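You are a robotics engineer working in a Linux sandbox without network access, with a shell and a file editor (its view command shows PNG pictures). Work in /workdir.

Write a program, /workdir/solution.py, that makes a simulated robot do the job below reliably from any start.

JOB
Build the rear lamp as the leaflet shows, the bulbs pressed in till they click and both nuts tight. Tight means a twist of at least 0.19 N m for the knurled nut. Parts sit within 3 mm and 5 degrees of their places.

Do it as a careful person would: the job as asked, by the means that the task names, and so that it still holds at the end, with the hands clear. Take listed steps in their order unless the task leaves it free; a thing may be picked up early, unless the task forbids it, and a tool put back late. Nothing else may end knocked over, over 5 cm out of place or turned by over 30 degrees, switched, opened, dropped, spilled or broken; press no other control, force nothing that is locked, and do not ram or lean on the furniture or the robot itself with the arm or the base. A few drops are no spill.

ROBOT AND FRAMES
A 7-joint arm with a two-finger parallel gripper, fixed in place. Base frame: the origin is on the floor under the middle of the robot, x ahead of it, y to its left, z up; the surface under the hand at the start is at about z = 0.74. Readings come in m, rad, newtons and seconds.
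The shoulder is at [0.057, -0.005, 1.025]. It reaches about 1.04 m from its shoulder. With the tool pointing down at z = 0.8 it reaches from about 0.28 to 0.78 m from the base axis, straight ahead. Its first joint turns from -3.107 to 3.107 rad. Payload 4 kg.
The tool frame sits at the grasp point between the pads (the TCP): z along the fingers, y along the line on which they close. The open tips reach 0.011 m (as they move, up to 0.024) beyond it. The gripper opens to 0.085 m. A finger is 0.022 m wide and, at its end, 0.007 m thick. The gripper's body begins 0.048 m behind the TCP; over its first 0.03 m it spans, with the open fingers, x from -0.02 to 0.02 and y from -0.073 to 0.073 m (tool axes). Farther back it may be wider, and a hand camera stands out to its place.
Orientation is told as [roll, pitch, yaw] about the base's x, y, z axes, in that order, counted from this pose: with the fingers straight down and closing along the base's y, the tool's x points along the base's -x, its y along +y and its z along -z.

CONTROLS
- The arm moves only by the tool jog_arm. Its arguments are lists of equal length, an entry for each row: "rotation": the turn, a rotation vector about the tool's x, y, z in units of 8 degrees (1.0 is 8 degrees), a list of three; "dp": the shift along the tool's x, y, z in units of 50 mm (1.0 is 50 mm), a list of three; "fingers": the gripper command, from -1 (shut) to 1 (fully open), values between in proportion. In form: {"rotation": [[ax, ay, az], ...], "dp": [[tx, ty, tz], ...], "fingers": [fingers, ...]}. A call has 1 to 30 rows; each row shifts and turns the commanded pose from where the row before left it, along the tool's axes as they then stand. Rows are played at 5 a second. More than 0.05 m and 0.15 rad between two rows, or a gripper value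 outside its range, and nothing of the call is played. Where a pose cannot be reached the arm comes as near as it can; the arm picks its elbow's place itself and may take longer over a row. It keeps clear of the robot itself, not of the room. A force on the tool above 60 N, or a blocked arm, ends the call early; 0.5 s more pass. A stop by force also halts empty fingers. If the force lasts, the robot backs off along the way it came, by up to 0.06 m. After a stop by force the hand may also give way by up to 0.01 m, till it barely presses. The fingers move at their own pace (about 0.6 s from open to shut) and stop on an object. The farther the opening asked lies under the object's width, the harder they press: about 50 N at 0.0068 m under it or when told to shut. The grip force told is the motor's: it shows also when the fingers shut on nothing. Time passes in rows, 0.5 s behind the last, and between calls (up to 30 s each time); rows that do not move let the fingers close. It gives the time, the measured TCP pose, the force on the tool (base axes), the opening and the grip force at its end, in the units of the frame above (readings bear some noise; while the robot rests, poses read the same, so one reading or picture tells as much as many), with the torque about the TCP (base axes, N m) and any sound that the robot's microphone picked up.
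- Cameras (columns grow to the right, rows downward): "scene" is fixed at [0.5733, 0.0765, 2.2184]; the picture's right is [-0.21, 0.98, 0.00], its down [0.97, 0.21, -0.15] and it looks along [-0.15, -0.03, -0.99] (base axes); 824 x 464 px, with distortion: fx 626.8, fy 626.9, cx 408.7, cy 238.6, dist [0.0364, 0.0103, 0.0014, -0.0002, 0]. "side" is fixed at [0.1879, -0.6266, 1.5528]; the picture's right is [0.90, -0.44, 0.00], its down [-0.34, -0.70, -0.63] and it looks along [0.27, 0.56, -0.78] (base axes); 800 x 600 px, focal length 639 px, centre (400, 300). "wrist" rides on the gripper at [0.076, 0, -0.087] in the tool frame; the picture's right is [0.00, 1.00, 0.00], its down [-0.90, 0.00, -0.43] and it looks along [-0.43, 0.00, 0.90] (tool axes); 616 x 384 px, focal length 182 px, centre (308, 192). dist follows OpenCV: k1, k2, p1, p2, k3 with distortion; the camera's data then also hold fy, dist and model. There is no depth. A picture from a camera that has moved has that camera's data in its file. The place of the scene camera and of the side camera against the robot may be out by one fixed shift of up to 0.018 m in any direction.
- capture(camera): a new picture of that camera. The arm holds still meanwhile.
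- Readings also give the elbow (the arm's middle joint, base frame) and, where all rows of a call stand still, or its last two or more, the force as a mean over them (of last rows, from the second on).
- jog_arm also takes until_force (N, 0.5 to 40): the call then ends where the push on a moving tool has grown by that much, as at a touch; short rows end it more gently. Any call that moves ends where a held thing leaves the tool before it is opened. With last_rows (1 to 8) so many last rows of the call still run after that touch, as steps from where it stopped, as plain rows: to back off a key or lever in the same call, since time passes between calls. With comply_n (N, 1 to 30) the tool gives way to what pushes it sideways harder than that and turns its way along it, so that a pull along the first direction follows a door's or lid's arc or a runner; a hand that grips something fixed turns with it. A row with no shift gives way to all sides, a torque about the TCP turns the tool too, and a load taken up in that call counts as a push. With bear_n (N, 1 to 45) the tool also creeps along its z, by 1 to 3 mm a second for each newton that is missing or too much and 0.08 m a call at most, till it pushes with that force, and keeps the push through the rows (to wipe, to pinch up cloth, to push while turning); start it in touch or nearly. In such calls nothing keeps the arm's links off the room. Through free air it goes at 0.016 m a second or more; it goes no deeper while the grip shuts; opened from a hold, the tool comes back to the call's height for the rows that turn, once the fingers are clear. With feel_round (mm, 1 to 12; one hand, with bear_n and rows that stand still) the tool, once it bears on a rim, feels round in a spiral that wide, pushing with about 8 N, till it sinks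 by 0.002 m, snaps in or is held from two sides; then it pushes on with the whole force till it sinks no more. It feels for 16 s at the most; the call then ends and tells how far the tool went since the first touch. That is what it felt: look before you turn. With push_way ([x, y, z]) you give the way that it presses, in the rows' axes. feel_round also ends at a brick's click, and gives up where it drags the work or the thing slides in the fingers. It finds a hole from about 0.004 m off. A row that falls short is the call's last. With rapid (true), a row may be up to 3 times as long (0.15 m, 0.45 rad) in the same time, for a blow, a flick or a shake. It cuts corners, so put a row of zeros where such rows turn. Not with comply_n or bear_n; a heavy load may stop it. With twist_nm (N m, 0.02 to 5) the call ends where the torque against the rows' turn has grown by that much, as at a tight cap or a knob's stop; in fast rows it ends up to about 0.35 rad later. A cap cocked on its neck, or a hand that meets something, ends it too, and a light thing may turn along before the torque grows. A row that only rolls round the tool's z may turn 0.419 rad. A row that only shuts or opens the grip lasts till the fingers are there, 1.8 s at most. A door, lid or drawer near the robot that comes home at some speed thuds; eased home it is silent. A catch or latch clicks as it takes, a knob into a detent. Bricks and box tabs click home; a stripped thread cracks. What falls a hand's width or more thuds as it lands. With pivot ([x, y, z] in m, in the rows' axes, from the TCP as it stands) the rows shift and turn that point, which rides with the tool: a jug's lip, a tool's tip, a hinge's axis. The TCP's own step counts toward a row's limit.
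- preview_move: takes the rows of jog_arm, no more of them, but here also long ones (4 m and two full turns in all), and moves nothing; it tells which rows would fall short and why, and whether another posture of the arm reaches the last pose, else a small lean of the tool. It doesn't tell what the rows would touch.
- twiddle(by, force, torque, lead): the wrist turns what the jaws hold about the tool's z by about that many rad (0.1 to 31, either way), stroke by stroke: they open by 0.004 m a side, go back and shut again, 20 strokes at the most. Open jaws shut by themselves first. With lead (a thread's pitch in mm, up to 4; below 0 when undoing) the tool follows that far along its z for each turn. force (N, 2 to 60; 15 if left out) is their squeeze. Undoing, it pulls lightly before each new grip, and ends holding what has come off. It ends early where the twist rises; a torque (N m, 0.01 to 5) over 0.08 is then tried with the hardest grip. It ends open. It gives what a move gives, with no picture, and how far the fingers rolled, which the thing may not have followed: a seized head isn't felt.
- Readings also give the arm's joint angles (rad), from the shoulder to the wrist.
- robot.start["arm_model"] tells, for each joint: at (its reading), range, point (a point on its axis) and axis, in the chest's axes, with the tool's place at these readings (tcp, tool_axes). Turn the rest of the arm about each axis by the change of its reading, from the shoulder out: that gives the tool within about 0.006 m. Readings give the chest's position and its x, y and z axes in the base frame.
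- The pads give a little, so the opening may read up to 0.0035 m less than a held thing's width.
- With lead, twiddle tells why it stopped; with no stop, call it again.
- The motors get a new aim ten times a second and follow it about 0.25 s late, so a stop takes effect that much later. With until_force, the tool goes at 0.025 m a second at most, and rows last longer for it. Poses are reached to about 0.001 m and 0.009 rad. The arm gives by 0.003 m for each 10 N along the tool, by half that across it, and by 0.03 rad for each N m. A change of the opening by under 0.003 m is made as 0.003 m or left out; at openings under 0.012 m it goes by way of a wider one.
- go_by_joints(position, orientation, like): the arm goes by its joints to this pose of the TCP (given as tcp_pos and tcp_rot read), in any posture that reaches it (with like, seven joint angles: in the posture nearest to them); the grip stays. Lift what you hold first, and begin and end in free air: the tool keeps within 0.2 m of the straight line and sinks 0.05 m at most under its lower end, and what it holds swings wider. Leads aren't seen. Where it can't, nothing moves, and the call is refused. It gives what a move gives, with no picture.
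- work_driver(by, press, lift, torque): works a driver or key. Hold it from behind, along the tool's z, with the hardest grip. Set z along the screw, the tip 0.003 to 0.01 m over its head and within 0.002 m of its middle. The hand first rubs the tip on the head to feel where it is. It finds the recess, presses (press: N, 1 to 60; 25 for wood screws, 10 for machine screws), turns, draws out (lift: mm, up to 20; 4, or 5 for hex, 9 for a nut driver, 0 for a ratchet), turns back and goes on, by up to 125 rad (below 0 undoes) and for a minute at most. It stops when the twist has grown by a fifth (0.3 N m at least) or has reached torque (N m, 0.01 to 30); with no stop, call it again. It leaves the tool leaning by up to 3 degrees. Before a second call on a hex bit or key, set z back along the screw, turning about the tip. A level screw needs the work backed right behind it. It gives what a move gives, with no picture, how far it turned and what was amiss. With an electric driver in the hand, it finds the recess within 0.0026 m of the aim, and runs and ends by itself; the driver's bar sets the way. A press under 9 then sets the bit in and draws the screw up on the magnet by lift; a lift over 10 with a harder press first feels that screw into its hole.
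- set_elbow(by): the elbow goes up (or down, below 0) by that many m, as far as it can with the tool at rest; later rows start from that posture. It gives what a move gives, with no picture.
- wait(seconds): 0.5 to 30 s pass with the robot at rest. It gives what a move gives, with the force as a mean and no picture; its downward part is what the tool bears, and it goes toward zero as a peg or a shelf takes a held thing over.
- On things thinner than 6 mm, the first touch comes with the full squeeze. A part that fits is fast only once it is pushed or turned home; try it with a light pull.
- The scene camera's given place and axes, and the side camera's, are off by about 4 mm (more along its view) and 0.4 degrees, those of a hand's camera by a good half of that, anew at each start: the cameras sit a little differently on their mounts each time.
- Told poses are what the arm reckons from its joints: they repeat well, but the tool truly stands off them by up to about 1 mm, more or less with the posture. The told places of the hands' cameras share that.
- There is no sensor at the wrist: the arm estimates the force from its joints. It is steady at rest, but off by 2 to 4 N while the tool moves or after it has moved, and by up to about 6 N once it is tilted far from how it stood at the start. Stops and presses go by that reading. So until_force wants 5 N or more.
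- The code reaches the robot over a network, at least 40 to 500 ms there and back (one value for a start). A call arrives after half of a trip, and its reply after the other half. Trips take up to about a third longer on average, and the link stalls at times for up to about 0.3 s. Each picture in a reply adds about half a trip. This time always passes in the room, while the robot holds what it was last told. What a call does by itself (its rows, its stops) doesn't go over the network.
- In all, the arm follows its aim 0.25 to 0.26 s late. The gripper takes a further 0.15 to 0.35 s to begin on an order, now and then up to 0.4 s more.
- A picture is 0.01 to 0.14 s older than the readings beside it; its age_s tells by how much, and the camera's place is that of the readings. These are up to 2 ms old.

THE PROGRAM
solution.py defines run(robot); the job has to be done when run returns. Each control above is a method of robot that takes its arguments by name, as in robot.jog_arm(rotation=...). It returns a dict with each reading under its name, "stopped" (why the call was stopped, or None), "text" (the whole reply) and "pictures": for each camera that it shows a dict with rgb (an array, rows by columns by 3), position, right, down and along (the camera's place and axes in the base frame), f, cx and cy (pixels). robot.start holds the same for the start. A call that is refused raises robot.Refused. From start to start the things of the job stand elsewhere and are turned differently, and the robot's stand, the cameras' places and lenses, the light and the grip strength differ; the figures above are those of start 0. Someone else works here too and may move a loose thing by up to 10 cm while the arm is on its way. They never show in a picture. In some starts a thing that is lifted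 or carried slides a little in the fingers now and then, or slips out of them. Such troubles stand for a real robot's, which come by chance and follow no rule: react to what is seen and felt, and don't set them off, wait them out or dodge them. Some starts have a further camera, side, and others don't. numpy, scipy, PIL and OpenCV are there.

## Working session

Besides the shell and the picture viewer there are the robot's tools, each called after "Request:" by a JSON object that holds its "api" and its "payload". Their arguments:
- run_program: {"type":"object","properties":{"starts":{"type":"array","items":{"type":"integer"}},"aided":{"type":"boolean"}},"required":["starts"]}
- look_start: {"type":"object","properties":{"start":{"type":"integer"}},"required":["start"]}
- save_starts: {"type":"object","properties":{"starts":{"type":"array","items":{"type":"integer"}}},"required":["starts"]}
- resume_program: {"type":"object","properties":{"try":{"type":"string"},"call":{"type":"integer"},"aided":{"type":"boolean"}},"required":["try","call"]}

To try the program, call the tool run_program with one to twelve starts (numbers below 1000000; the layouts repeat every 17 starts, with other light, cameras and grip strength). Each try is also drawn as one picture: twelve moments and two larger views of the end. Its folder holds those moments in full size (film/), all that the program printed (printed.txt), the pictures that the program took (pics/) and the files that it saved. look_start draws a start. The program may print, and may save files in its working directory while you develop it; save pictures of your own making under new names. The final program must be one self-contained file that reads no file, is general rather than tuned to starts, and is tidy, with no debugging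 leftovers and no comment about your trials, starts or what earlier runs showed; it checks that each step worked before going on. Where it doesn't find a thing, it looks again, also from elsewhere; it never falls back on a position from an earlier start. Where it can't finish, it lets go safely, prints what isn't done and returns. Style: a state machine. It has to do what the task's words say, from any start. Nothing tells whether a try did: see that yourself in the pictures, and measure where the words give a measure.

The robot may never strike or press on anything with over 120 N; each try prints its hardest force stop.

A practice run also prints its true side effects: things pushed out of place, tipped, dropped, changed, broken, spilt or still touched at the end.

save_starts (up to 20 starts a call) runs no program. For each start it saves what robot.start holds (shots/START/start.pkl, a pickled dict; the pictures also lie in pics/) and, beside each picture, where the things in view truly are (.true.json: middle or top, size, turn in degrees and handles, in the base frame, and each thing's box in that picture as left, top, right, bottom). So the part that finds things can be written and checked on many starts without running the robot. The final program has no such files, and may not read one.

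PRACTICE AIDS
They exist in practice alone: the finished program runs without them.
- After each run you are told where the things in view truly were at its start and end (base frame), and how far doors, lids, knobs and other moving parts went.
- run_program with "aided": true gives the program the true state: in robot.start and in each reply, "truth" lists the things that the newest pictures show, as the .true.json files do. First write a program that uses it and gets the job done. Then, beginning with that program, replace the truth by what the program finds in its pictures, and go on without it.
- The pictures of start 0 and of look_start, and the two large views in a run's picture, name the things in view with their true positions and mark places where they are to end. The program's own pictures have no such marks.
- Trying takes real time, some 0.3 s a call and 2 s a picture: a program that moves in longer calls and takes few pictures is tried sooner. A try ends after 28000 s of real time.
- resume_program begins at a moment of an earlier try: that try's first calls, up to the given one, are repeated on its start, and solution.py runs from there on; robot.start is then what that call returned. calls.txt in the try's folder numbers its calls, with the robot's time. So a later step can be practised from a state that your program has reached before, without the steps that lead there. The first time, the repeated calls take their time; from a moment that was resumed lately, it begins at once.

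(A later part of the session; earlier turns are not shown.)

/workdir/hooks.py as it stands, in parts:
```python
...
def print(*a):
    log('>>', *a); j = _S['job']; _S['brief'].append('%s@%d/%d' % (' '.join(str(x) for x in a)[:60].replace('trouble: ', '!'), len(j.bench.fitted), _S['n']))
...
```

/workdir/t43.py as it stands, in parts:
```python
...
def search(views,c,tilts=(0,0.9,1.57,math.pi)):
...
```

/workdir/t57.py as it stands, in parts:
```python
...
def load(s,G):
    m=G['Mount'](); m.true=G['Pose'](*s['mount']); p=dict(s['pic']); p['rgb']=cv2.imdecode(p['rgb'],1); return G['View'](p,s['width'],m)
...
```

Request:
{"api": "run_program", "payload": {"starts": [300,301,302,303,304,305,306,307,308,309,310,311]}}

```text
start 300: the program ran to its end; ended at 1539 s after 730 calls; force stops 0; side effects: none; picture: runs/047_start300/film.png
truly, at the start (base frame, m): lamp gasket middle [0.212, 0.527, 0.756], turned 46.0 degrees; lamp reflector middle [0.148, 0.601, 0.762], turned 45.0 degrees; amber lens middle [0.477, 0.442, 0.756], turned 96.0 degrees; red lens middle [0.503, 0.057, 0.756], turned -76.0 degrees; white lens middle [0.255, 0.317, 0.756], turned -56.0 degrees; lamp bezel middle [0.047, 0.663, 0.757], turned 56.0 degrees; lamp bulb middle [0.352, 0.191, 0.749], turned -101.0 degrees; lamp bulb middle [0.551, 0.356, 0.749], turned -29.0 degrees; lamp bulb middle [0.656, 0.291, 0.749], turned -144.0 degrees; knurled nut middle [0.418, 0.172, 0.748], turned 13.0 degrees; knurled nut middle [0.609, 0.042, 0.748], turned 122.0 degrees
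truly, at the end (base frame, m): lamp gasket middle [0.382, 0.382, 0.774], turned 135.0 degrees; lamp reflector middle [0.383, 0.382, 0.784], turned 135.0 degrees; amber lens middle [0.339, 0.426, 0.802], turned -125.0 degrees; red lens middle [0.382, 0.382, 0.802], turned -99.0 degrees; white lens middle [0.426, 0.338, 0.802], turned -101.0 degrees; lamp bezel middle [0.382, 0.383, 0.792], turned -45.0 degrees; knurled nut middle [0.293, 0.47, 0.803], turned -92.0 degrees; knurled nut middle [0.47, 0.294, 0.803], turned 124.0 degrees
trouble: the bulb is no longer where it was
the lamp is built

start 301: the program ran to its end; ended at 1394 s after 610 calls; force stops 0; side effects: none; picture: runs/047_start301/film.png
truly, at the start (base frame, m): lamp gasket middle [0.438, 0.214, 0.756], turned 2.0 degrees; lamp reflector middle [0.48, 0.32, 0.762], turned 0.0 degrees; amber lens middle [0.425, -0.446, 0.756], turned -46.0 degrees; red lens middle [0.345, -0.337, 0.756], turned 150.0 degrees; white lens middle [0.361, -0.028, 0.756], turned -77.0 degrees; lamp bezel middle [0.461, 0.417, 0.757], turned -3.0 degrees; lamp bulb middle [0.655, -0.245, 0.749], turned -133.0 degrees; lamp bulb middle [0.743, -0.329, 0.749], turned -35.0 degrees; lamp bulb middle [0.367, -0.189, 0.749], turned 43.0 degrees; knurled nut middle [0.393, 0.042, 0.748], turned -77.0 degrees; knurled nut middle [0.688, -0.404, 0.748], turned -162.0 degrees
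truly, at the end (base frame, m): lamp gasket middle [0.437, 0.162, 0.769], turned 27.0 degrees; lamp reflector middle [0.48, 0.32, 0.762], turned 0.0 degrees; amber lens middle [0.425, -0.446, 0.756], turned -46.0 degrees; red lens middle [0.345, -0.337, 0.756], turned 150.0 degrees; white lens middle [0.361, -0.028, 0.756], turned -77.0 degrees; lamp bezel middle [0.461, 0.417, 0.757], turned -3.0 degrees; lamp bulb middle [0.655, -0.245, 0.749], turned -133.0 degrees; lamp bulb middle [0.743, -0.329, 0.749], turned -35.0 degrees; lamp bulb middle [0.367, -0.189, 0.749], turned 43.0 degrees; knurled nut middle [0.393, 0.042, 0.748], turned -77.0 degrees; knurled nut middle [0.688, -0.404, 0.748], turned -162.0 degrees
trouble: the part left the fingers
trouble: the fingers did not close on the gasket
trouble: the gasket is not in sight
trouble: the gasket is not in sight
trouble: the gasket is not in sight
trouble: the gasket is not in sight
not done: fit the gasket, fit the reflector, fit the bulb, fit the bulb, fit the bulb, fit the amber lens, fit the red lens, fit the white lens, fit the bezel, fit the nut, fit the nut, tighten the nuts

start 302: the program ran to its end; ended at 1420 s after 644 calls; force stops 0; side effects: none; picture: runs/047_start302/film.png
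truly, at the start (base frame, m): lamp gasket middle [0.539, 0.455, 0.756], turned 1.0 degrees; lamp reflector middle [0.53, 0.57, 0.762], turned 0.0 degrees; amber lens middle [0.636, -0.171, 0.756], turned -81.0 degrees; red lens middle [0.722, -0.053, 0.756], turned -42.0 degrees; white lens middle [0.819, -0.118, 0.756], turned -148.0 degrees; lamp bezel middle [0.509, 0.681, 0.757], turned 4.0 degrees; lamp bulb middle [0.408, -0.013, 0.749], turned -129.0 degrees; lamp bulb middle [0.435, 0.239, 0.749], turned 141.0 degrees; lamp bulb middle [0.423, 0.166, 0.749], turned 8.0 degrees; knurled nut middle [0.416, -0.123, 0.748], turned -158.0 degrees; knurled nut middle [0.435, 0.096, 0.748], turned -172.0 degrees
truly, at the end (base frame, m): lamp gasket middle [0.54, 0.249, 0.774], turned -90.0 degrees; lamp reflector middle [0.539, 0.249, 0.784], turned 90.0 degrees; amber lens middle [0.539, 0.312, 0.802], turned 159.0 degrees; red lens middle [0.539, 0.25, 0.802], turned -164.0 degrees; white lens middle [0.539, 0.188, 0.802], turned 97.0 degrees; lamp bezel middle [0.54, 0.25, 0.792], turned 90.0 degrees; knurled nut middle [0.54, 0.375, 0.803], turned 78.0 degrees; knurled nut middle [0.54, 0.125, 0.803], turned 73.0 degrees
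the lamp is built

start 303: the program ran to its end; ended at 1242 s after 609 calls; force stops 0; side effects: none; picture: runs/047_start303/film.png
truly, at the start (base frame, m): lamp gasket middle [0.498, 0.214, 0.756], turned -5.0 degrees; lamp reflector middle [0.48, 0.32, 0.762], turned 0.0 degrees; amber lens middle [0.655, -0.263, 0.756], turned 37.0 degrees; red lens middle [0.561, -0.427, 0.756], turned -95.0 degrees; white lens middle [0.622, 0.092, 0.756], turned 4.0 degrees; lamp bezel middle [0.492, 0.438, 0.757], turned 4.0 degrees; lamp bulb middle [0.374, -0.3, 0.749], turned 125.0 degrees; lamp bulb middle [0.329, -0.37, 0.749], turned 73.0 degrees; lamp bulb middle [0.707, -0.397, 0.749], turned 51.0 degrees; knurled nut middle [0.623, -0.075, 0.748], turned -5.0 degrees; knurled nut middle [0.352, -0.462, 0.748], turned -61.0 degrees
truly, at the end (base frame, m): lamp gasket middle [0.491, 0.0, 0.774], turned -90.0 degrees; lamp reflector middle [0.491, -0.001, 0.784], turned 90.0 degrees; amber lens middle [0.491, 0.062, 0.802], turned 101.0 degrees; red lens middle [0.491, 0.0, 0.802], turned 174.0 degrees; white lens middle [0.491, -0.062, 0.802], turned 34.0 degrees; lamp bezel middle [0.491, 0.0, 0.792], turned 90.0 degrees; knurled nut middle [0.49, -0.125, 0.803], turned 56.0 degrees; knurled nut middle [0.49, 0.125, 0.803], turned 141.0 degrees
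the lamp is built

start 304: the program ran to its end; ended at 1527 s after 580 calls; force stops 0; side effects: none; picture: runs/047_start304/film.png
truly, at the start (base frame, m): lamp gasket middle [0.202, 0.588, 0.756], turned 37.0 degrees; lamp reflector middle [0.148, 0.672, 0.762], turned 45.0 degrees; amber lens middle [0.471, 0.514, 0.756], turned -70.0 degrees; red lens middle [0.379, 0.284, 0.756], turned 131.0 degrees; white lens middle [0.791, 0.167, 0.756], turned 75.0 degrees; lamp bezel middle [0.09, 0.746, 0.757], turned 43.0 degrees; lamp bulb middle [0.59, 0.292, 0.749], turned -101.0 degrees; lamp bulb middle [0.542, 0.488, 0.749], turned 142.0 degrees; lamp bulb middle [0.707, 0.339, 0.749], turned 85.0 degrees; knurled nut middle [0.341, 0.387, 0.748], turned -169.0 degrees; knurled nut middle [0.438, 0.119, 0.748], turned -98.0 degrees
truly, at the end (base frame, m): lamp gasket middle [0.382, 0.453, 0.774], turned 135.0 degrees; lamp reflector middle [0.382, 0.453, 0.784], turned 135.0 degrees; amber lens middle [0.339, 0.496, 0.802], turned 65.0 degrees; red lens middle [0.382, 0.453, 0.802], turned 146.0 degrees; white lens middle [0.427, 0.409, 0.802], turned -149.0 degrees; lamp bezel middle [0.383, 0.453, 0.792], turned 135.0 degrees; knurled nut middle [0.47, 0.364, 0.803], turned 154.0 degrees; knurled nut middle [0.293, 0.541, 0.803], turned -88.0 degrees
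the lamp is built

start 305: the program ran to its end; ended at 2633 s after 1393 calls; force stops 0; side effects: none; picture: runs/047_start305/film.png
truly, at the start (base frame, m): lamp gasket middle [0.315, 0.581, 0.756], turned 47.0 degrees; lamp reflector middle [0.254, 0.636, 0.762], turned 45.0 degrees; amber lens middle [0.401, 0.302, 0.756], turned 5.0 degrees; red lens middle [0.681, 0.398, 0.756], turned 44.0 degrees; white lens middle [0.621, 0.49, 0.756], turned 131.0 degrees; lamp bezel middle [0.165, 0.697, 0.757], turned 46.0 degrees; lamp bulb middle [0.488, 0.185, 0.749], turned -116.0 degrees; lamp bulb middle [0.767, 0.062, 0.749], turned -102.0 degrees; lamp bulb middle [0.738, 0.241, 0.749], turned -17.0 degrees; knurled nut middle [0.658, 0.105, 0.748], turned -104.0 degrees; knurled nut middle [0.319, 0.348, 0.748], turned 119.0 degrees
truly, at the end (base frame, m): lamp gasket middle [0.488, 0.419, 0.774], turned 135.0 degrees; lamp reflector middle [0.488, 0.419, 0.784], turned 135.0 degrees; amber lens middle [0.401, 0.302, 0.756], turned 5.0 degrees; red lens middle [0.681, 0.398, 0.756], turned 44.0 degrees; white lens middle [0.621, 0.49, 0.756], turned 131.0 degrees; lamp bezel middle [0.165, 0.697, 0.757], turned 46.0 degrees; lamp bulb middle [0.488, 0.417, 0.791], turned -107.0 degrees; lamp bulb middle [0.444, 0.461, 0.791], turned -171.0 degrees; lamp bulb middle [0.555, 0.226, 0.759], turned -175.0 degrees; knurled nut middle [0.655, 0.101, 0.748], turned -102.0 degrees; knurled nut middle [0.319, 0.348, 0.748], turned 119.0 degrees
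trouble: the bulb does not stand in its socket
trouble: the fingers did not close on the bulb
trouble: the fingers did not close on the bulb
trouble: the bulb does not stand in its socket
trouble: the bulb does not go on from this hold
trouble: the bulb does not stand in its socket
trouble: the bulb is not in sight
trouble: the bulb is not in sight
trouble: the bulb is not in sight
trouble: the bulb is not in sight
not done: fit the bulb, fit the amber lens, fit the red lens, fit the white lens, fit the bezel, fit the nut, fit the nut, tighten the nuts

start 306: the program ran to its end; ended at 1308 s after 609 calls; force stops 0; side effects: none; picture: runs/047_start306/film.png
truly, at the start (base frame, m): lamp gasket middle [0.5, 0.255, 0.756], turned -2.0 degrees; lamp reflector middle [0.499, 0.361, 0.762], turned 9.0 degrees; amber lens middle [0.347, -0.193, 0.756], turned 124.0 degrees; red lens middle [0.375, -0.397, 0.756], turned 115.0 degrees; white lens middle [0.578, -0.36, 0.756], turned -82.0 degrees; lamp bezel middle [0.503, 0.481, 0.757], turned 1.0 degrees; lamp bulb middle [0.613, 0.122, 0.749], turned -168.0 degrees; lamp bulb middle [0.313, -0.045, 0.749], turned 82.0 degrees; lamp bulb middle [0.412, -0.112, 0.749], turned 144.0 degrees; knurled nut middle [0.616, -0.14, 0.748], turned -62.0 degrees; knurled nut middle [0.594, -0.25, 0.748], turned -117.0 degrees
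truly, at the end (base frame, m): lamp gasket middle [0.489, 0.051, 0.774], turned -90.0 degrees; lamp reflector middle [0.49, 0.051, 0.784], turned 90.0 degrees; amber lens middle [0.49, 0.113, 0.802], turned -87.0 degrees; red lens middle [0.49, 0.051, 0.802], turned -155.0 degrees; white lens middle [0.49, -0.011, 0.802], turned 9.0 degrees; lamp bezel middle [0.49, 0.051, 0.792], turned 90.0 degrees; knurled nut middle [0.49, -0.075, 0.803], turned -33.0 degrees; knurled nut middle [0.49, 0.175, 0.803], turned 65.0 degrees
the lamp is built

start 307: the program ran to its end; ended at 1325 s after 595 calls; force stops 0; side effects: none; picture: runs/047_start307/film.png
truly, at the start (base frame, m): lamp gasket middle [0.283, 0.537, 0.756], turned 45.0 degrees; lamp reflector middle [0.262, 0.614, 0.762], turned -131.0 degrees; amber lens middle [0.573, 0.486, 0.756], turned 129.0 degrees; red lens middle [0.814, 0.231, 0.756], turned 56.0 degrees; white lens middle [0.504, 0.535, 0.756], turned -2.0 degrees; lamp bezel middle [0.134, 0.673, 0.757], turned 43.0 degrees; lamp bulb middle [0.554, 0.177, 0.749], turned 78.0 degrees; lamp bulb middle [0.655, 0.343, 0.749], turned 10.0 degrees; lamp bulb middle [0.839, 0.391, 0.749], turned -71.0 degrees; knurled nut middle [0.637, 0.265, 0.748], turned -32.0 degrees; knurled nut middle [0.41, 0.252, 0.748], turned -34.0 degrees
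truly, at the end (base frame, m): lamp gasket middle [0.453, 0.382, 0.774], turned 135.0 degrees; lamp reflector middle [0.453, 0.382, 0.784], turned 135.0 degrees; amber lens middle [0.409, 0.426, 0.802], turned -97.0 degrees; red lens middle [0.453, 0.382, 0.802], turned 10.0 degrees; white lens middle [0.497, 0.338, 0.802], turned -48.0 degrees; lamp bezel middle [0.453, 0.383, 0.792], turned -45.0 degrees; knurled nut middle [0.364, 0.47, 0.803], turned 133.0 degrees; knurled nut middle [0.541, 0.293, 0.803], turned -135.0 degrees
the lamp is built

start 308: the program ran to its end; ended at 1358 s after 637 calls; force stops 0; side effects: none; picture: runs/047_start308/film.png
truly, at the start (base frame, m): lamp gasket middle [0.311, 0.617, 0.756], turned 47.0 degrees; lamp reflector middle [0.219, 0.672, 0.762], turned 45.0 degrees; amber lens middle [0.755, 0.345, 0.756], turned -59.0 degrees; red lens middle [0.629, 0.49, 0.756], turned -91.0 degrees; white lens middle [0.323, 0.418, 0.756], turned 150.0 degrees; lamp bezel middle [0.144, 0.74, 0.757], turned 36.0 degrees; lamp bulb middle [0.46, 0.209, 0.749], turned 90.0 degrees; lamp bulb middle [0.577, 0.211, 0.749], turned 168.0 degrees; lamp bulb middle [0.435, 0.333, 0.749], turned -132.0 degrees; knurled nut middle [0.561, 0.136, 0.748], turned 143.0 degrees; knurled nut middle [0.635, 0.154, 0.748], turned 165.0 degrees
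truly, at the end (base frame, m): lamp gasket middle [0.453, 0.453, 0.774], turned 135.0 degrees; lamp reflector middle [0.453, 0.452, 0.784], turned 135.0 degrees; amber lens middle [0.409, 0.496, 0.802], turned 73.0 degrees; red lens middle [0.452, 0.453, 0.802], turned 12.0 degrees; white lens middle [0.497, 0.409, 0.802], turned -76.0 degrees; lamp bezel middle [0.454, 0.453, 0.792], turned 135.0 degrees; knurled nut middle [0.364, 0.541, 0.803], turned -104.0 degrees; knurled nut middle [0.541, 0.364, 0.803], turned -175.0 degrees
trouble: the nut is no longer where it was
the lamp is built

start 309: the program ran to its end; ended at 1372 s after 603 calls; force stops 0; side effects: none; picture: runs/047_start309/film.png
truly, at the start (base frame, m): lamp gasket middle [0.256, 0.565, 0.756], turned 38.0 degrees; lamp reflector middle [0.184, 0.636, 0.762], turned 45.0 degrees; amber lens middle [0.454, 0.555, 0.756], turned -44.0 degrees; red lens middle [0.587, 0.309, 0.756], turned -80.0 degrees; white lens middle [0.689, 0.39, 0.756], turned 139.0 degrees; lamp bezel middle [0.117, 0.685, 0.757], turned 46.0 degrees; lamp bulb middle [0.434, 0.262, 0.749], turned -131.0 degrees; lamp bulb middle [0.491, 0.499, 0.749], turned -130.0 degrees; lamp bulb middle [0.431, 0.171, 0.749], turned 175.0 degrees; knurled nut middle [0.539, 0.152, 0.748], turned 81.0 degrees; knurled nut middle [0.52, 0.203, 0.748], turned -32.0 degrees
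truly, at the end (base frame, m): lamp gasket middle [0.417, 0.417, 0.774], turned -45.0 degrees; lamp reflector middle [0.417, 0.418, 0.784], turned 135.0 degrees; amber lens middle [0.373, 0.462, 0.802], turned 81.0 degrees; red lens middle [0.417, 0.418, 0.802], turned -64.0 degrees; white lens middle [0.461, 0.374, 0.802], turned 64.0 degrees; lamp bezel middle [0.418, 0.417, 0.792], turned 135.0 degrees; knurled nut middle [0.505, 0.329, 0.803], turned 41.0 degrees; knurled nut middle [0.329, 0.506, 0.803], turned 162.0 degrees
trouble: the bulb is no longer where it was
the lamp is built

start 310: the program ran to its end; ended at 1247 s after 552 calls; force stops 0; side effects: none; picture: runs/047_start310/film.png
truly, at the start (base frame, m): lamp gasket middle [0.244, 0.484, 0.756], turned 52.0 degrees; lamp reflector middle [0.035, 0.672, 0.748], turned 44.0 degrees; amber lens middle [0.621, -0.021, 0.756], turned -141.0 degrees; red lens middle [0.846, 0.223, 0.756], turned 174.0 degrees; white lens middle [0.384, 0.138, 0.756], turned -79.0 degrees; lamp bezel middle [0.164, 0.552, 0.757], turned 42.0 degrees; lamp bulb middle [0.733, 0.169, 0.749], turned 155.0 degrees; lamp bulb middle [0.605, 0.279, 0.749], turned 147.0 degrees; lamp bulb middle [0.579, 0.451, 0.749], turned 111.0 degrees; knurled nut middle [0.291, 0.326, 0.748], turned 143.0 degrees; knurled nut middle [0.494, -0.027, 0.748], turned -165.0 degrees
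truly, at the end (base frame, m): lamp gasket middle [0.417, 0.346, 0.774], turned -45.0 degrees; lamp reflector middle [0.416, 0.347, 0.784], turned 135.0 degrees; amber lens middle [0.373, 0.391, 0.802], turned 114.0 degrees; red lens middle [0.417, 0.347, 0.802], turned 101.0 degrees; white lens middle [0.46, 0.303, 0.802], turned -124.0 degrees; lamp bezel middle [0.417, 0.347, 0.792], turned -45.0 degrees; knurled nut middle [0.329, 0.435, 0.803], turned -82.0 degrees; knurled nut middle [0.506, 0.258, 0.803], turned -178.0 degrees
the lamp is built

start 311: the program ran to its end; ended at 1455 s after 589 calls; force stops 0; side effects: none; picture: runs/047_start311/film.png
truly, at the start (base frame, m): lamp gasket middle [0.234, 0.634, 0.756], turned 42.0 degrees; lamp reflector middle [0.184, 0.707, 0.762], turned 45.0 degrees; amber lens middle [0.435, 0.261, 0.756], turned -30.0 degrees; red lens middle [0.823, 0.328, 0.756], turned -78.0 degrees; white lens middle [0.441, 0.604, 0.756], turned -10.0 degrees; lamp bezel middle [0.105, 0.808, 0.756], turned 50.0 degrees; lamp bulb middle [0.496, 0.293, 0.749], turned 8.0 degrees; lamp bulb middle [0.631, 0.449, 0.749], turned -133.0 degrees; lamp bulb middle [0.581, 0.188, 0.749], turned -15.0 degrees; knurled nut middle [0.535, 0.525, 0.748], turned -27.0 degrees; knurled nut middle [0.685, 0.284, 0.748], turned -33.0 degrees
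truly, at the end (base frame, m): lamp gasket middle [0.418, 0.488, 0.774], turned 135.0 degrees; lamp reflector middle [0.418, 0.488, 0.784], turned 135.0 degrees; amber lens middle [0.374, 0.532, 0.802], turned 104.0 degrees; red lens middle [0.418, 0.488, 0.802], turned 27.0 degrees; white lens middle [0.461, 0.444, 0.802], turned 95.0 degrees; lamp bezel middle [0.418, 0.489, 0.792], turned 135.0 degrees; knurled nut middle [0.505, 0.4, 0.803], turned 118.0 degrees; knurled nut middle [0.329, 0.576, 0.803], turned 41.0 degrees
the lamp is built
```

View /workdir/runs/047_start301/film.png

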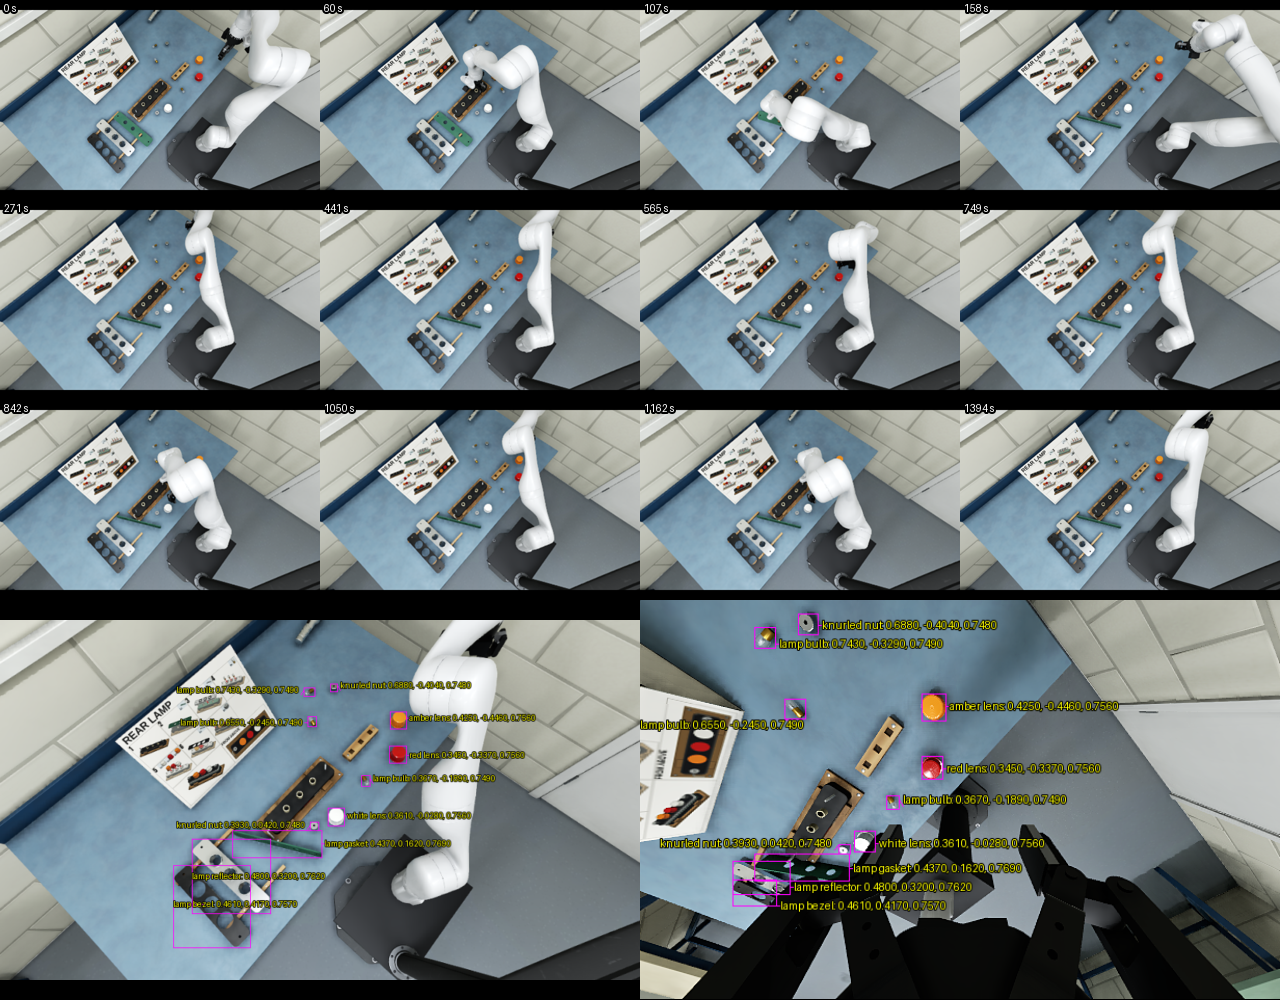

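```bash
cd /workdir && cat runs/047_start301/printed.txt; ls runs/047_start301/pics | head -80 | tr '\n' ' '; ls runs/047_start301/pics | wc -l; sed -n 1,90p runs/047_start301/calls.txt | tr '\n' ';'; cat mont.py; cat dev.py | head -60
```

```text
trouble: the part left the fingers
trouble: the fingers did not close on the gasket
trouble: the gasket is not in sight
trouble: the gasket is not in sight
trouble: the gasket is not in sight
trouble: the gasket is not in sight
not done: fit the gasket, fit the reflector, fit the bulb, fit the bulb, fit the bulb, fit the amber lens, fit the red lens, fit the white lens, fit the bezel, fit the nut, fit the nut, tighten the nuts
000_scene.json 000_scene.png 000_side.json 000_side.png 000_wrist.json 000_wrist.png 007_wrist.json 007_wrist.png 008_scene.json 008_scene.png 009_side.json 009_side.png 014_wrist.json 014_wrist.png 015_scene.json 015_scene.png 016_side.json 016_side.png 021_wrist.json 021_wrist.png 024_wrist.json 024_wrist.png 028_wrist.json 028_wrist.png 032_wrist.json 032_wrist.png 033_scene.json 033_scene.png 034_side.json 034_side.png 038_wrist.json 038_wrist.png 041_wrist.json 041_wrist.png 045_wrist.json 045_wrist.png 049_wrist.json 049_wrist.png 065_wrist.json 065_wrist.png 069_wrist.json 069_wrist.png 070_scene.json 070_scene.png 071_side.json 071_side.png 075_wrist.json 075_wrist.png 079_wrist.json 079_wrist.png 092_wrist.json 092_wrist.png 096_wrist.json 096_wrist.png 097_scene.json 097_scene.png 098_side.json 098_side.png 102_wrist.json 102_wrist.png 103_scene.json 103_scene.png 104_side.json 104_side.png 109_wrist.json 109_wrist.png 110_scene.json 110_scene.png 111_side.json 111_side.png 115_wrist.json 115_wrist.png 118_wrist.json 118_wrist.png 122_wrist.json 122_wrist.png 125_wrist.json 125_wrist.png 129_wrist.json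 129_wrist.png 430
1 1.2 s jog_arm;2 1.9 s jog_arm;3 2.9 s jog_arm;4 9.7 s go_by_joints;5 10.6 s jog_arm;6 10.7 s capture;7 10.7 s capture;8 10.8 s capture;9 13.7 s go_by_joints;10 16.8 s go_by_joints;11 17.7 s jog_arm;12 17.8 s capture;13 17.8 s capture;14 17.9 s capture;15 43.9 s jog_arm;16 44.6 s jog_arm;17 45.6 s jog_arm;18 45.6 s capture;19 47.4 s jog_arm;20 48.4 s jog_arm;21 48.4 s capture;22 50.0 s jog_arm;23 51.0 s jog_arm;24 51.0 s capture;25 54.8 s jog_arm;26 55.8 s jog_arm;27 55.8 s capture;28 59.6 s capture;29 59.7 s capture;30 66.9 s jog_arm;31 67.8 s jog_arm;32 67.9 s capture;33 70.1 s jog_arm;34 71.0 s jog_arm;35 71.1 s capture;36 75.3 s jog_arm;37 76.2 s jog_arm;38 76.3 s capture;39 77.1 s jog_arm;40 79.1 s jog_arm;41 80.0 s jog_arm;42 80.0 s capture;43 81.1 s jog_arm;44 82.0 s jog_arm;45 83.0 s jog_arm;46 83.9 s jog_arm;47 85.6 s jog_arm;48 87.5 s jog_arm;49 89.9 s jog_arm;50 91.5 s wait;51 92.6 s jog_arm;52 94.2 s jog_arm;53 96.0 s jog_arm;54 96.9 s jog_arm;55 97.0 s capture;56 99.1 s jog_arm;57 100.0 s jog_arm;58 100.1 s capture;59 101.4 s capture;60 101.5 s capture;61 106.2 s jog_arm;62 107.1 s jog_arm;63 107.2 s capture;64 108.0 s jog_arm;65 110.3 s jog_arm;66 111.3 s jog_arm;67 111.3 s capture;68 112.3 s jog_arm;69 113.3 s jog_arm;70 114.2 s jog_arm;71 116.2 s jog_arm;72 117.7 s wait;73 120.1 s jog_arm;74 121.3 s jog_arm;75 122.4 s jog_arm;76 123.8 s jog_arm;77 124.8 s jog_arm;78 124.8 s capture;79 126.8 s jog_arm;80 127.7 s jog_arm;81 127.8 s capture;82 135.7 s capture;83 135.8 s capture;84 143.3 s jog_arm;85 144.2 s jog_arm;86 144.3 s capture;87 144.3 s capture;88 144.4 s capture;89 156.6 s jog_arm;90 157.3 s jog_arm;#!/usr/bin/env python3
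"""mont.py out cols scale [crop x0,y0,x1,y1] files..."""
import sys,cv2,numpy as np,os
out,cols,sc=sys.argv[1],int(sys.argv[2]),float(sys.argv[3]); a=sys.argv[4:]; crop=None
if a[0]=='crop': crop=list(map(int,a[1].split(','))); a=a[2:]
ims=[]
for f in a:
    im=cv2.imread(f)
    if crop: im=im[crop[1]:crop[3],crop[0]:crop[2]]
    im=cv2.resize(im,None,fx=sc,fy=sc,interpolation=cv2.INTER_CUBIC if sc>1 else cv2.INTER_AREA)
    cv2.putText(im,os.path.basename(f)[:-4],(4,14),0,0.5,(0,255,255),1); ims.append(im)
h=max(i.shape[0] for i in ims); w=max(i.shape[1] for i in ims)
rows=(len(ims)+cols-1)//cols; M=np.zeros((rows*h,cols*w,3),np.uint8)
for k,i in enumerate(ims): M[k//cols*h:k//cols*h+i.shape[0],k%cols*w:k%cols*w+i.shape[1]]=i
cv2.imwrite(out,M)
import pickle, sys, glob, os, json
src=''.join(open(f).read() for f in sorted(glob.glob('/workdir/src/*.py')))
exec(compile(src,'/workdir/v/all.py','exec')); open('/workdir/v/all.py','w').write(src)
np.set_printoptions(precision=4,suppress=True,linewidth=200)
def draw(view,pts,sc=3,crop=None,im=None,col=(255,0,255)):
    if im is None: im=cv2.resize(view.rgb.clip(0,255).astype(np.uint8),None,fx=sc,fy=sc,interpolation=cv2.INTER_CUBIC)
    if pts is not None and len(pts):
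        for (u,v),s in zip(view.project(pts),view.sees(pts)):
            if abs(u)<5000 and abs(v)<5000: cv2.circle(im,(int(round(((u+0.5)*sc-0.5)*16)),int(round(((v+0.5)*sc-0.5)*16))),14,col if s else (255,255,0),-1,cv2.LINE_AA,4)
    if crop is not None: im=im[int(crop[1]*sc):int(crop[3]*sc),int(crop[0]*sc):int(crop[2]*sc)]
    return im
def around(view,pt,half,hy=None):
    u,v=view.project(np.array(pt)); hy=hy or half
    u=int(np.clip(u,half,view.size[0]-half)); v=int(np.clip(v,hy,view.size[1]-hy)); return (u-half,v-hy,u+half,v+hy)
def sheet(f,ims,cols,labels=None):
    h=max(i.shape[0] for i in ims); w=max(i.shape[1] for i in ims)
    rows=(len(ims)+cols-1)//cols; M=np.zeros((rows*h,cols*w,3),np.uint8)
    for k,i in enumerate(ims):
        M[k//cols*h:k//cols*h+i.shape[0],k%cols*w:k%cols*w+i.shape[1]]=i if i.ndim==3 else i[...,None]
        if labels: cv2.putText(M,str(labels[k]),(k%cols*w+3,k//cols*h+14),0,0.5,(255,255,0),1)
    cv2.imwrite(f,M[:,:,::-1])
def rounded(hl,hw,rc,z,step=0.006):
    P=[];T=[]
    for s in (1,-1):
        for x in np.linspace(-1,1,41)*(hl-rc): P.append((x,s*hw,z)); T.append((-s,0,0))
        for y in np.linspace(-1,1,7)*(hw-rc): P.append((s*hl,y,z)); T.append((0,s,0))
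        for t in (1,-1):
            for a in np.linspace(0.25,1.32,3): P.append((s*(hl-rc+rc*math.cos(a)),t*(hw-rc+rc*math.sin(a)),z)); T.append((-t*math.sin(a),s*math.cos(a),0))
    T=np.array(T,float); return np.array(P),T,np.cross(T,UP)
def fit_general(views,geo,p0,sig,reaches=(6,3,1.5,1.5),least=10):
    """geo(p,i)->(points,tangents,use,camera)"""
    names=list(sig); s=np.array([sig[k] for k in names]); u=np.zeros(len(s))
    P=lambda u:{**p0,**{k:p0.get(k,0)+u[j]*s[j] for j,k in enumerate(names)}}
    for reach in reaches:
        M=[]
        for i,v in enumerate(views):
            pts,tan,use,cam=geo(P(u),i); v.camera=cam
            px,n,st,seen=v.find_edges(pts,tan,reach); g=use&seen&(st>least); M.append((g,px[g],n[g]))
        def res(u,split=False):
            p=P(u); out=[]
            for i,v in enumerate(views):
                pts,_,_,cam=geo(p,i); g,px,n=M[i]; out.append(np.einsum('ij,ij->i',v.project(pts[g],cam)-px,n)+p.get('bias',0))
            return out if split else np.concatenate(out)
        sc=max(0.3,reach/4)
        for _ in range(3):
            r=res(u); J=np.stack([(res(u+1e-3*e)-r)*1e3 for e in np.eye(len(u))],1)
            for _ in range(4):
                w=1/(1+(r/sc)**2)/(3*sc)**2; H=J.T@(J*w[:,None])+np.eye(len(u)); st=-np.linalg.solve(H,J.T@(w*r)+u); u=u+st; r=r+J@st
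    return P(u),res(u,True),dict(zip(names,np.sqrt(np.diag(np.linalg.inv(H)))*s))
```

```bash
cd /workdir && P=runs/047_start301/pics; python mont.py v/a.png 3 0.85 $P/045_wrist.png $P/049_wrist.png $P/065_wrist.png $P/069_wrist.png $P/075_wrist.png $P/079_wrist.png $P/092_wrist.png $P/096_wrist.png $P/115_wrist.png
```

```text
(no output)
```

View /workdir/v/a.png

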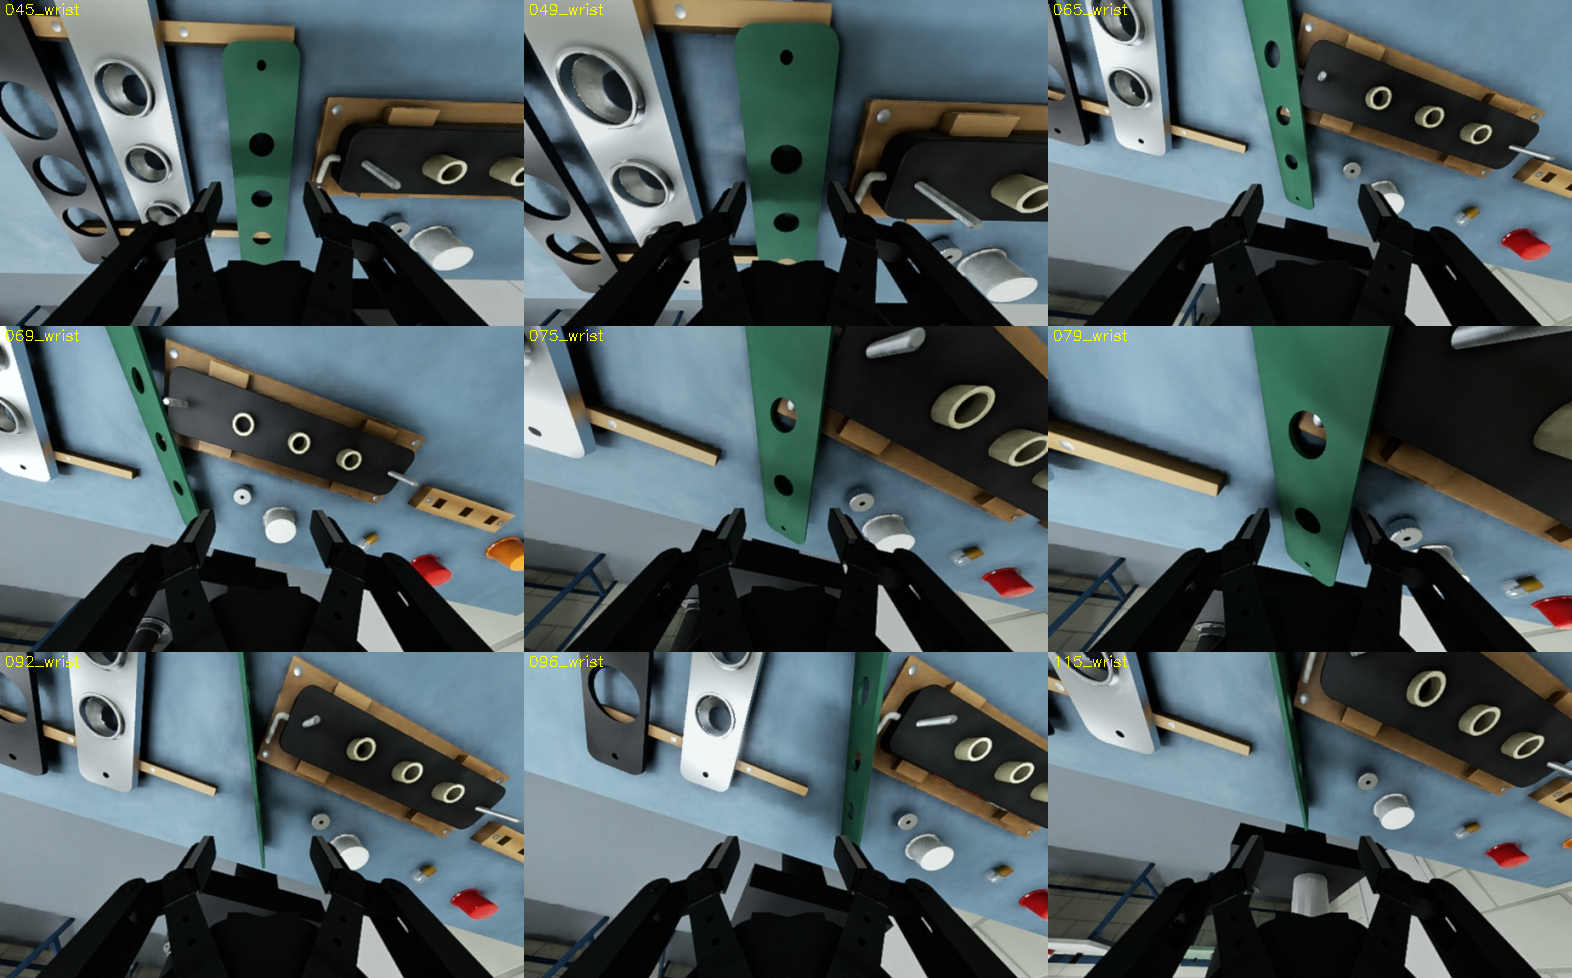

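View /workdir/runs/047_start305/film.png

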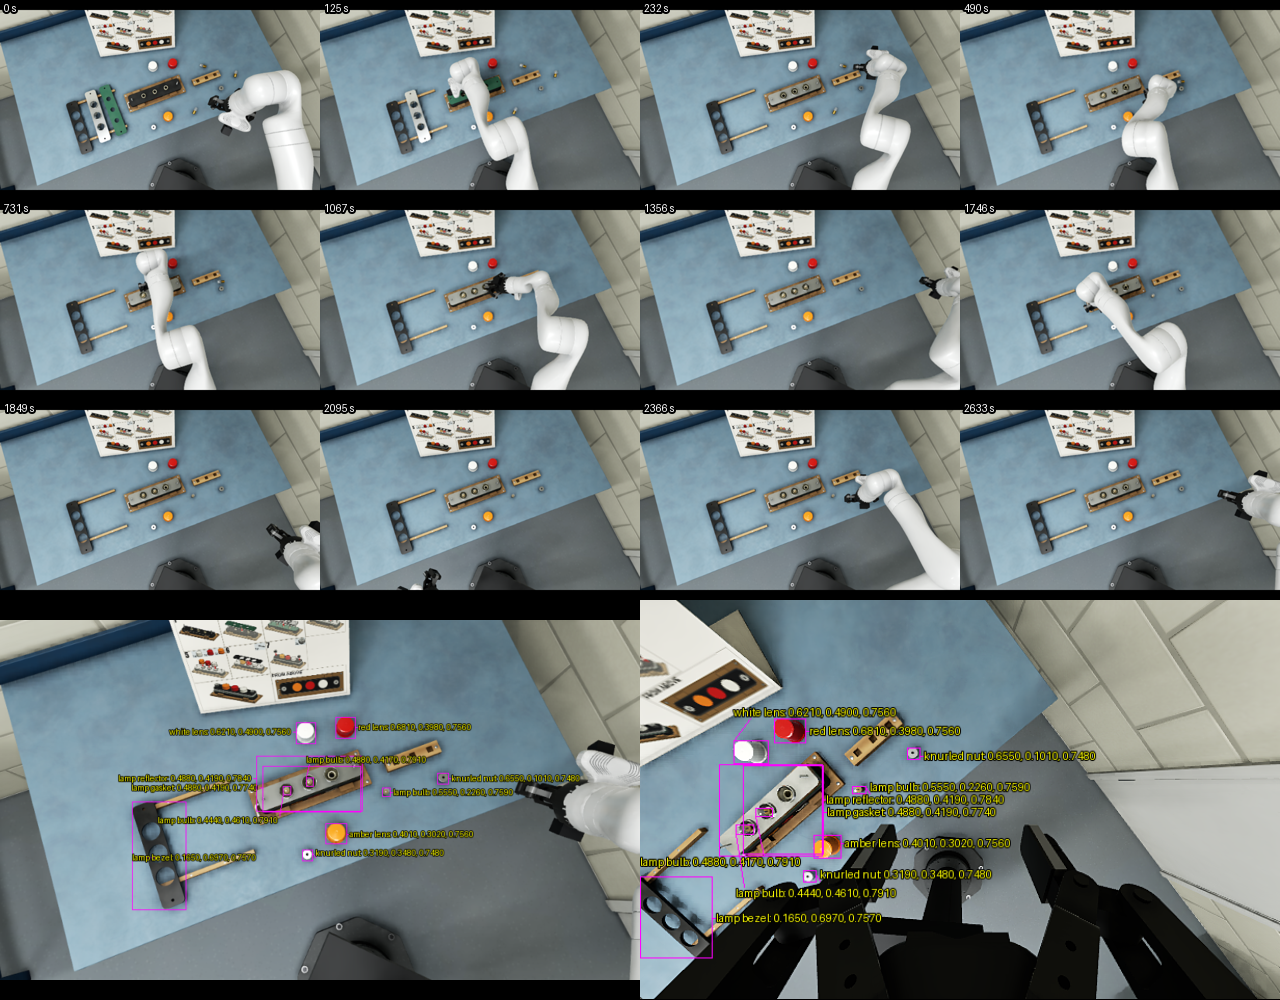

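```bash
cd /workdir && ls runs/047_start305/pics | grep wrist.png | sed 's/_wrist.png//' | sort -n | head -150 | tr '\n' ' '; python - <<'EOF'
import json,glob,re
import numpy as np
fs=sorted(glob.glob('/workdir/runs/047_start305/pics/*_wrist.json'),key=lambda f:int(re.search(r'(\d+)_wrist',f)[1]))
print()
print(json.load(open(fs[0])).keys())
for f in fs[25:110]:
    d=json.load(open(f)); print(re.search(r'(\d+)_wrist',f)[1],np.round(d['position'],3),end=' | ')
EOF
```

```text
000 007 014 020 024 027 031 037 041 045 050 061 066 076 081 089 092 096 100 111 115 123 128 134 138 143 148 160 164 169 173 189 192 195 199 204 208 220 224 227 231 239 244 269 272 277 281 294 297 300 305 312 316 333 336 339 343 356 360 365 369 381 385 388 392 403 407 423 426 429 433 439 444 474 477 480 484 495 499 509 513 523 528 538 542 552 556 566 570 580 584 594 599 609 613 623 627 636 640 650 654 664 668 685 688 691 695 705 709 722 725 730 735 738 741 744 747 750 753 758 761 764 767 770 773 776 779 782 785 788 793 796 799 802 805 808 811 814 817 821 824 827 831 834 837 840 843 846 849 852 
dict_keys(['position', 'right', 'down', 'along', 'f', 'cx', 'cy', 'age_s'])
143 [0.748 0.137 0.865] | 148 [0.749 0.137 0.819] | 160 [0.678 0.106 0.95 ] | 164 [0.693 0.017 0.95 ] | 169 [0.742 0.152 0.894] | 173 [0.748 0.144 0.856] | 189 [0.711 0.093 0.949] | 192 [0.725 0.004 0.949] | 195 [0.766 0.061 0.948] | 199 [ 0.774 -0.03   0.949] | 204 [0.844 0.076 0.896] | 208 [0.844 0.074 0.852] | 220 [0.723 0.063 0.948] | 224 [ 0.731 -0.027  0.948] | 227 [0.694 0.109 0.926] | 231 [0.693 0.11  0.88 ] | 239 [0.312 0.472 0.887] | 244 [0.31  0.472 0.846] | 269 [0.494 0.199 0.95 ] | 272 [0.532 0.117 0.95 ] | 277 [0.566 0.182 0.898] | 281 [0.566 0.181 0.853] | 294 [0.51  0.248 0.949] | 297 [0.553 0.169 0.95 ] | 300 [0.532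 0.212 0.926] | 305 [0.537 0.213 0.882] | 312 [0.497 0.288 0.889] | 316 [0.498 0.286 0.847] | 333 [0.501 0.432 0.949] | 336 [0.564 0.367 0.95 ] | 339 [0.538 0.383 0.947] | 343 [0.535 0.382 0.918] | 356 [0.505 0.43  0.95 ] | 360 [0.568 0.365 0.949] | 365 [0.571 0.46  0.929] | 369 [0.572 0.464 0.901] | 381 [0.496 0.43  0.949] | 385 [0.56  0.365 0.95 ] | 388 [0.456 0.467 0.943] | 392 [0.454 0.467 0.912] | 403 [0.498 0.294 0.89 ] | 407 [0.498 0.293 0.852] | 423 [0.501 0.432 0.949] | 426 [0.564 0.367 0.949] | 429 [0.49  0.403 0.961] | 433 [0.49  0.401 0.931] | 439 [0.498 0.29  0.888] | 444 [0.498 0.289 0.846] | 474 [0.715 0.116 0.95 ] | 477 [0.732 0.028 0.95 ] | 480 [0.679 0.146 0.928] | 484 [0.676 0.147 0.883] | 495 [0.542 0.244 0.89 ] | 499 [0.542 0.243 0.848] | 509 [0.541 0.244 0.889] | 513 [0.542 0.243 0.846] | 523 [0.54  0.244 0.889] | 528 [0.541 0.243 0.845] | 538 [0.542 0.242 0.888] | 542 [0.543 0.242 0.846] | 552 [0.541 0.244 0.89 ] | 556 [0.54  0.243 0.847] | 566 [0.541 0.244 0.89 ] | 570 [0.541 0.245 0.848] | 580 [0.541 0.244 0.89 ] | 584 [0.543 0.241 0.848] | 594 [0.541 0.243 0.89 ] | 599 [0.543 0.242 0.847] | 609 [0.541 0.243 0.89 ] | 613 [0.54  0.243 0.847] | 623 [0.54  0.244 0.889] | 627 [0.542 0.243 0.847] | 636 [0.541 0.243 0.89 ] | 640 [0.54  0.242 0.847] | 650 [0.541 0.243 0.89 ] | 654 [0.542 0.244 0.848] | 664 [0.54  0.244 0.89 ] | 668 [0.542 0.24  0.847] | 685 [0.717 0.107 0.949] | 688 [0.731 0.018 0.949] | 691 [0.681 0.144 0.926] | 695 [0.679 0.145 0.882] | 705 [0.543 0.244 0.89 ] | 709 [0.543 0.242 0.849] | 722 [0.546 0.385 0.95 ] | 
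```

```bash
cd /workdir && P=runs/047_start305/pics; python mont.py v/a.png 4 0.95 crop 108,20,508,330 $(for n in 227 231 239 244 269 277 281 294 305 312 316 333 343 356 369 381; do echo $P/${n}_wrist.png; done)
```

```text
(no output)
```

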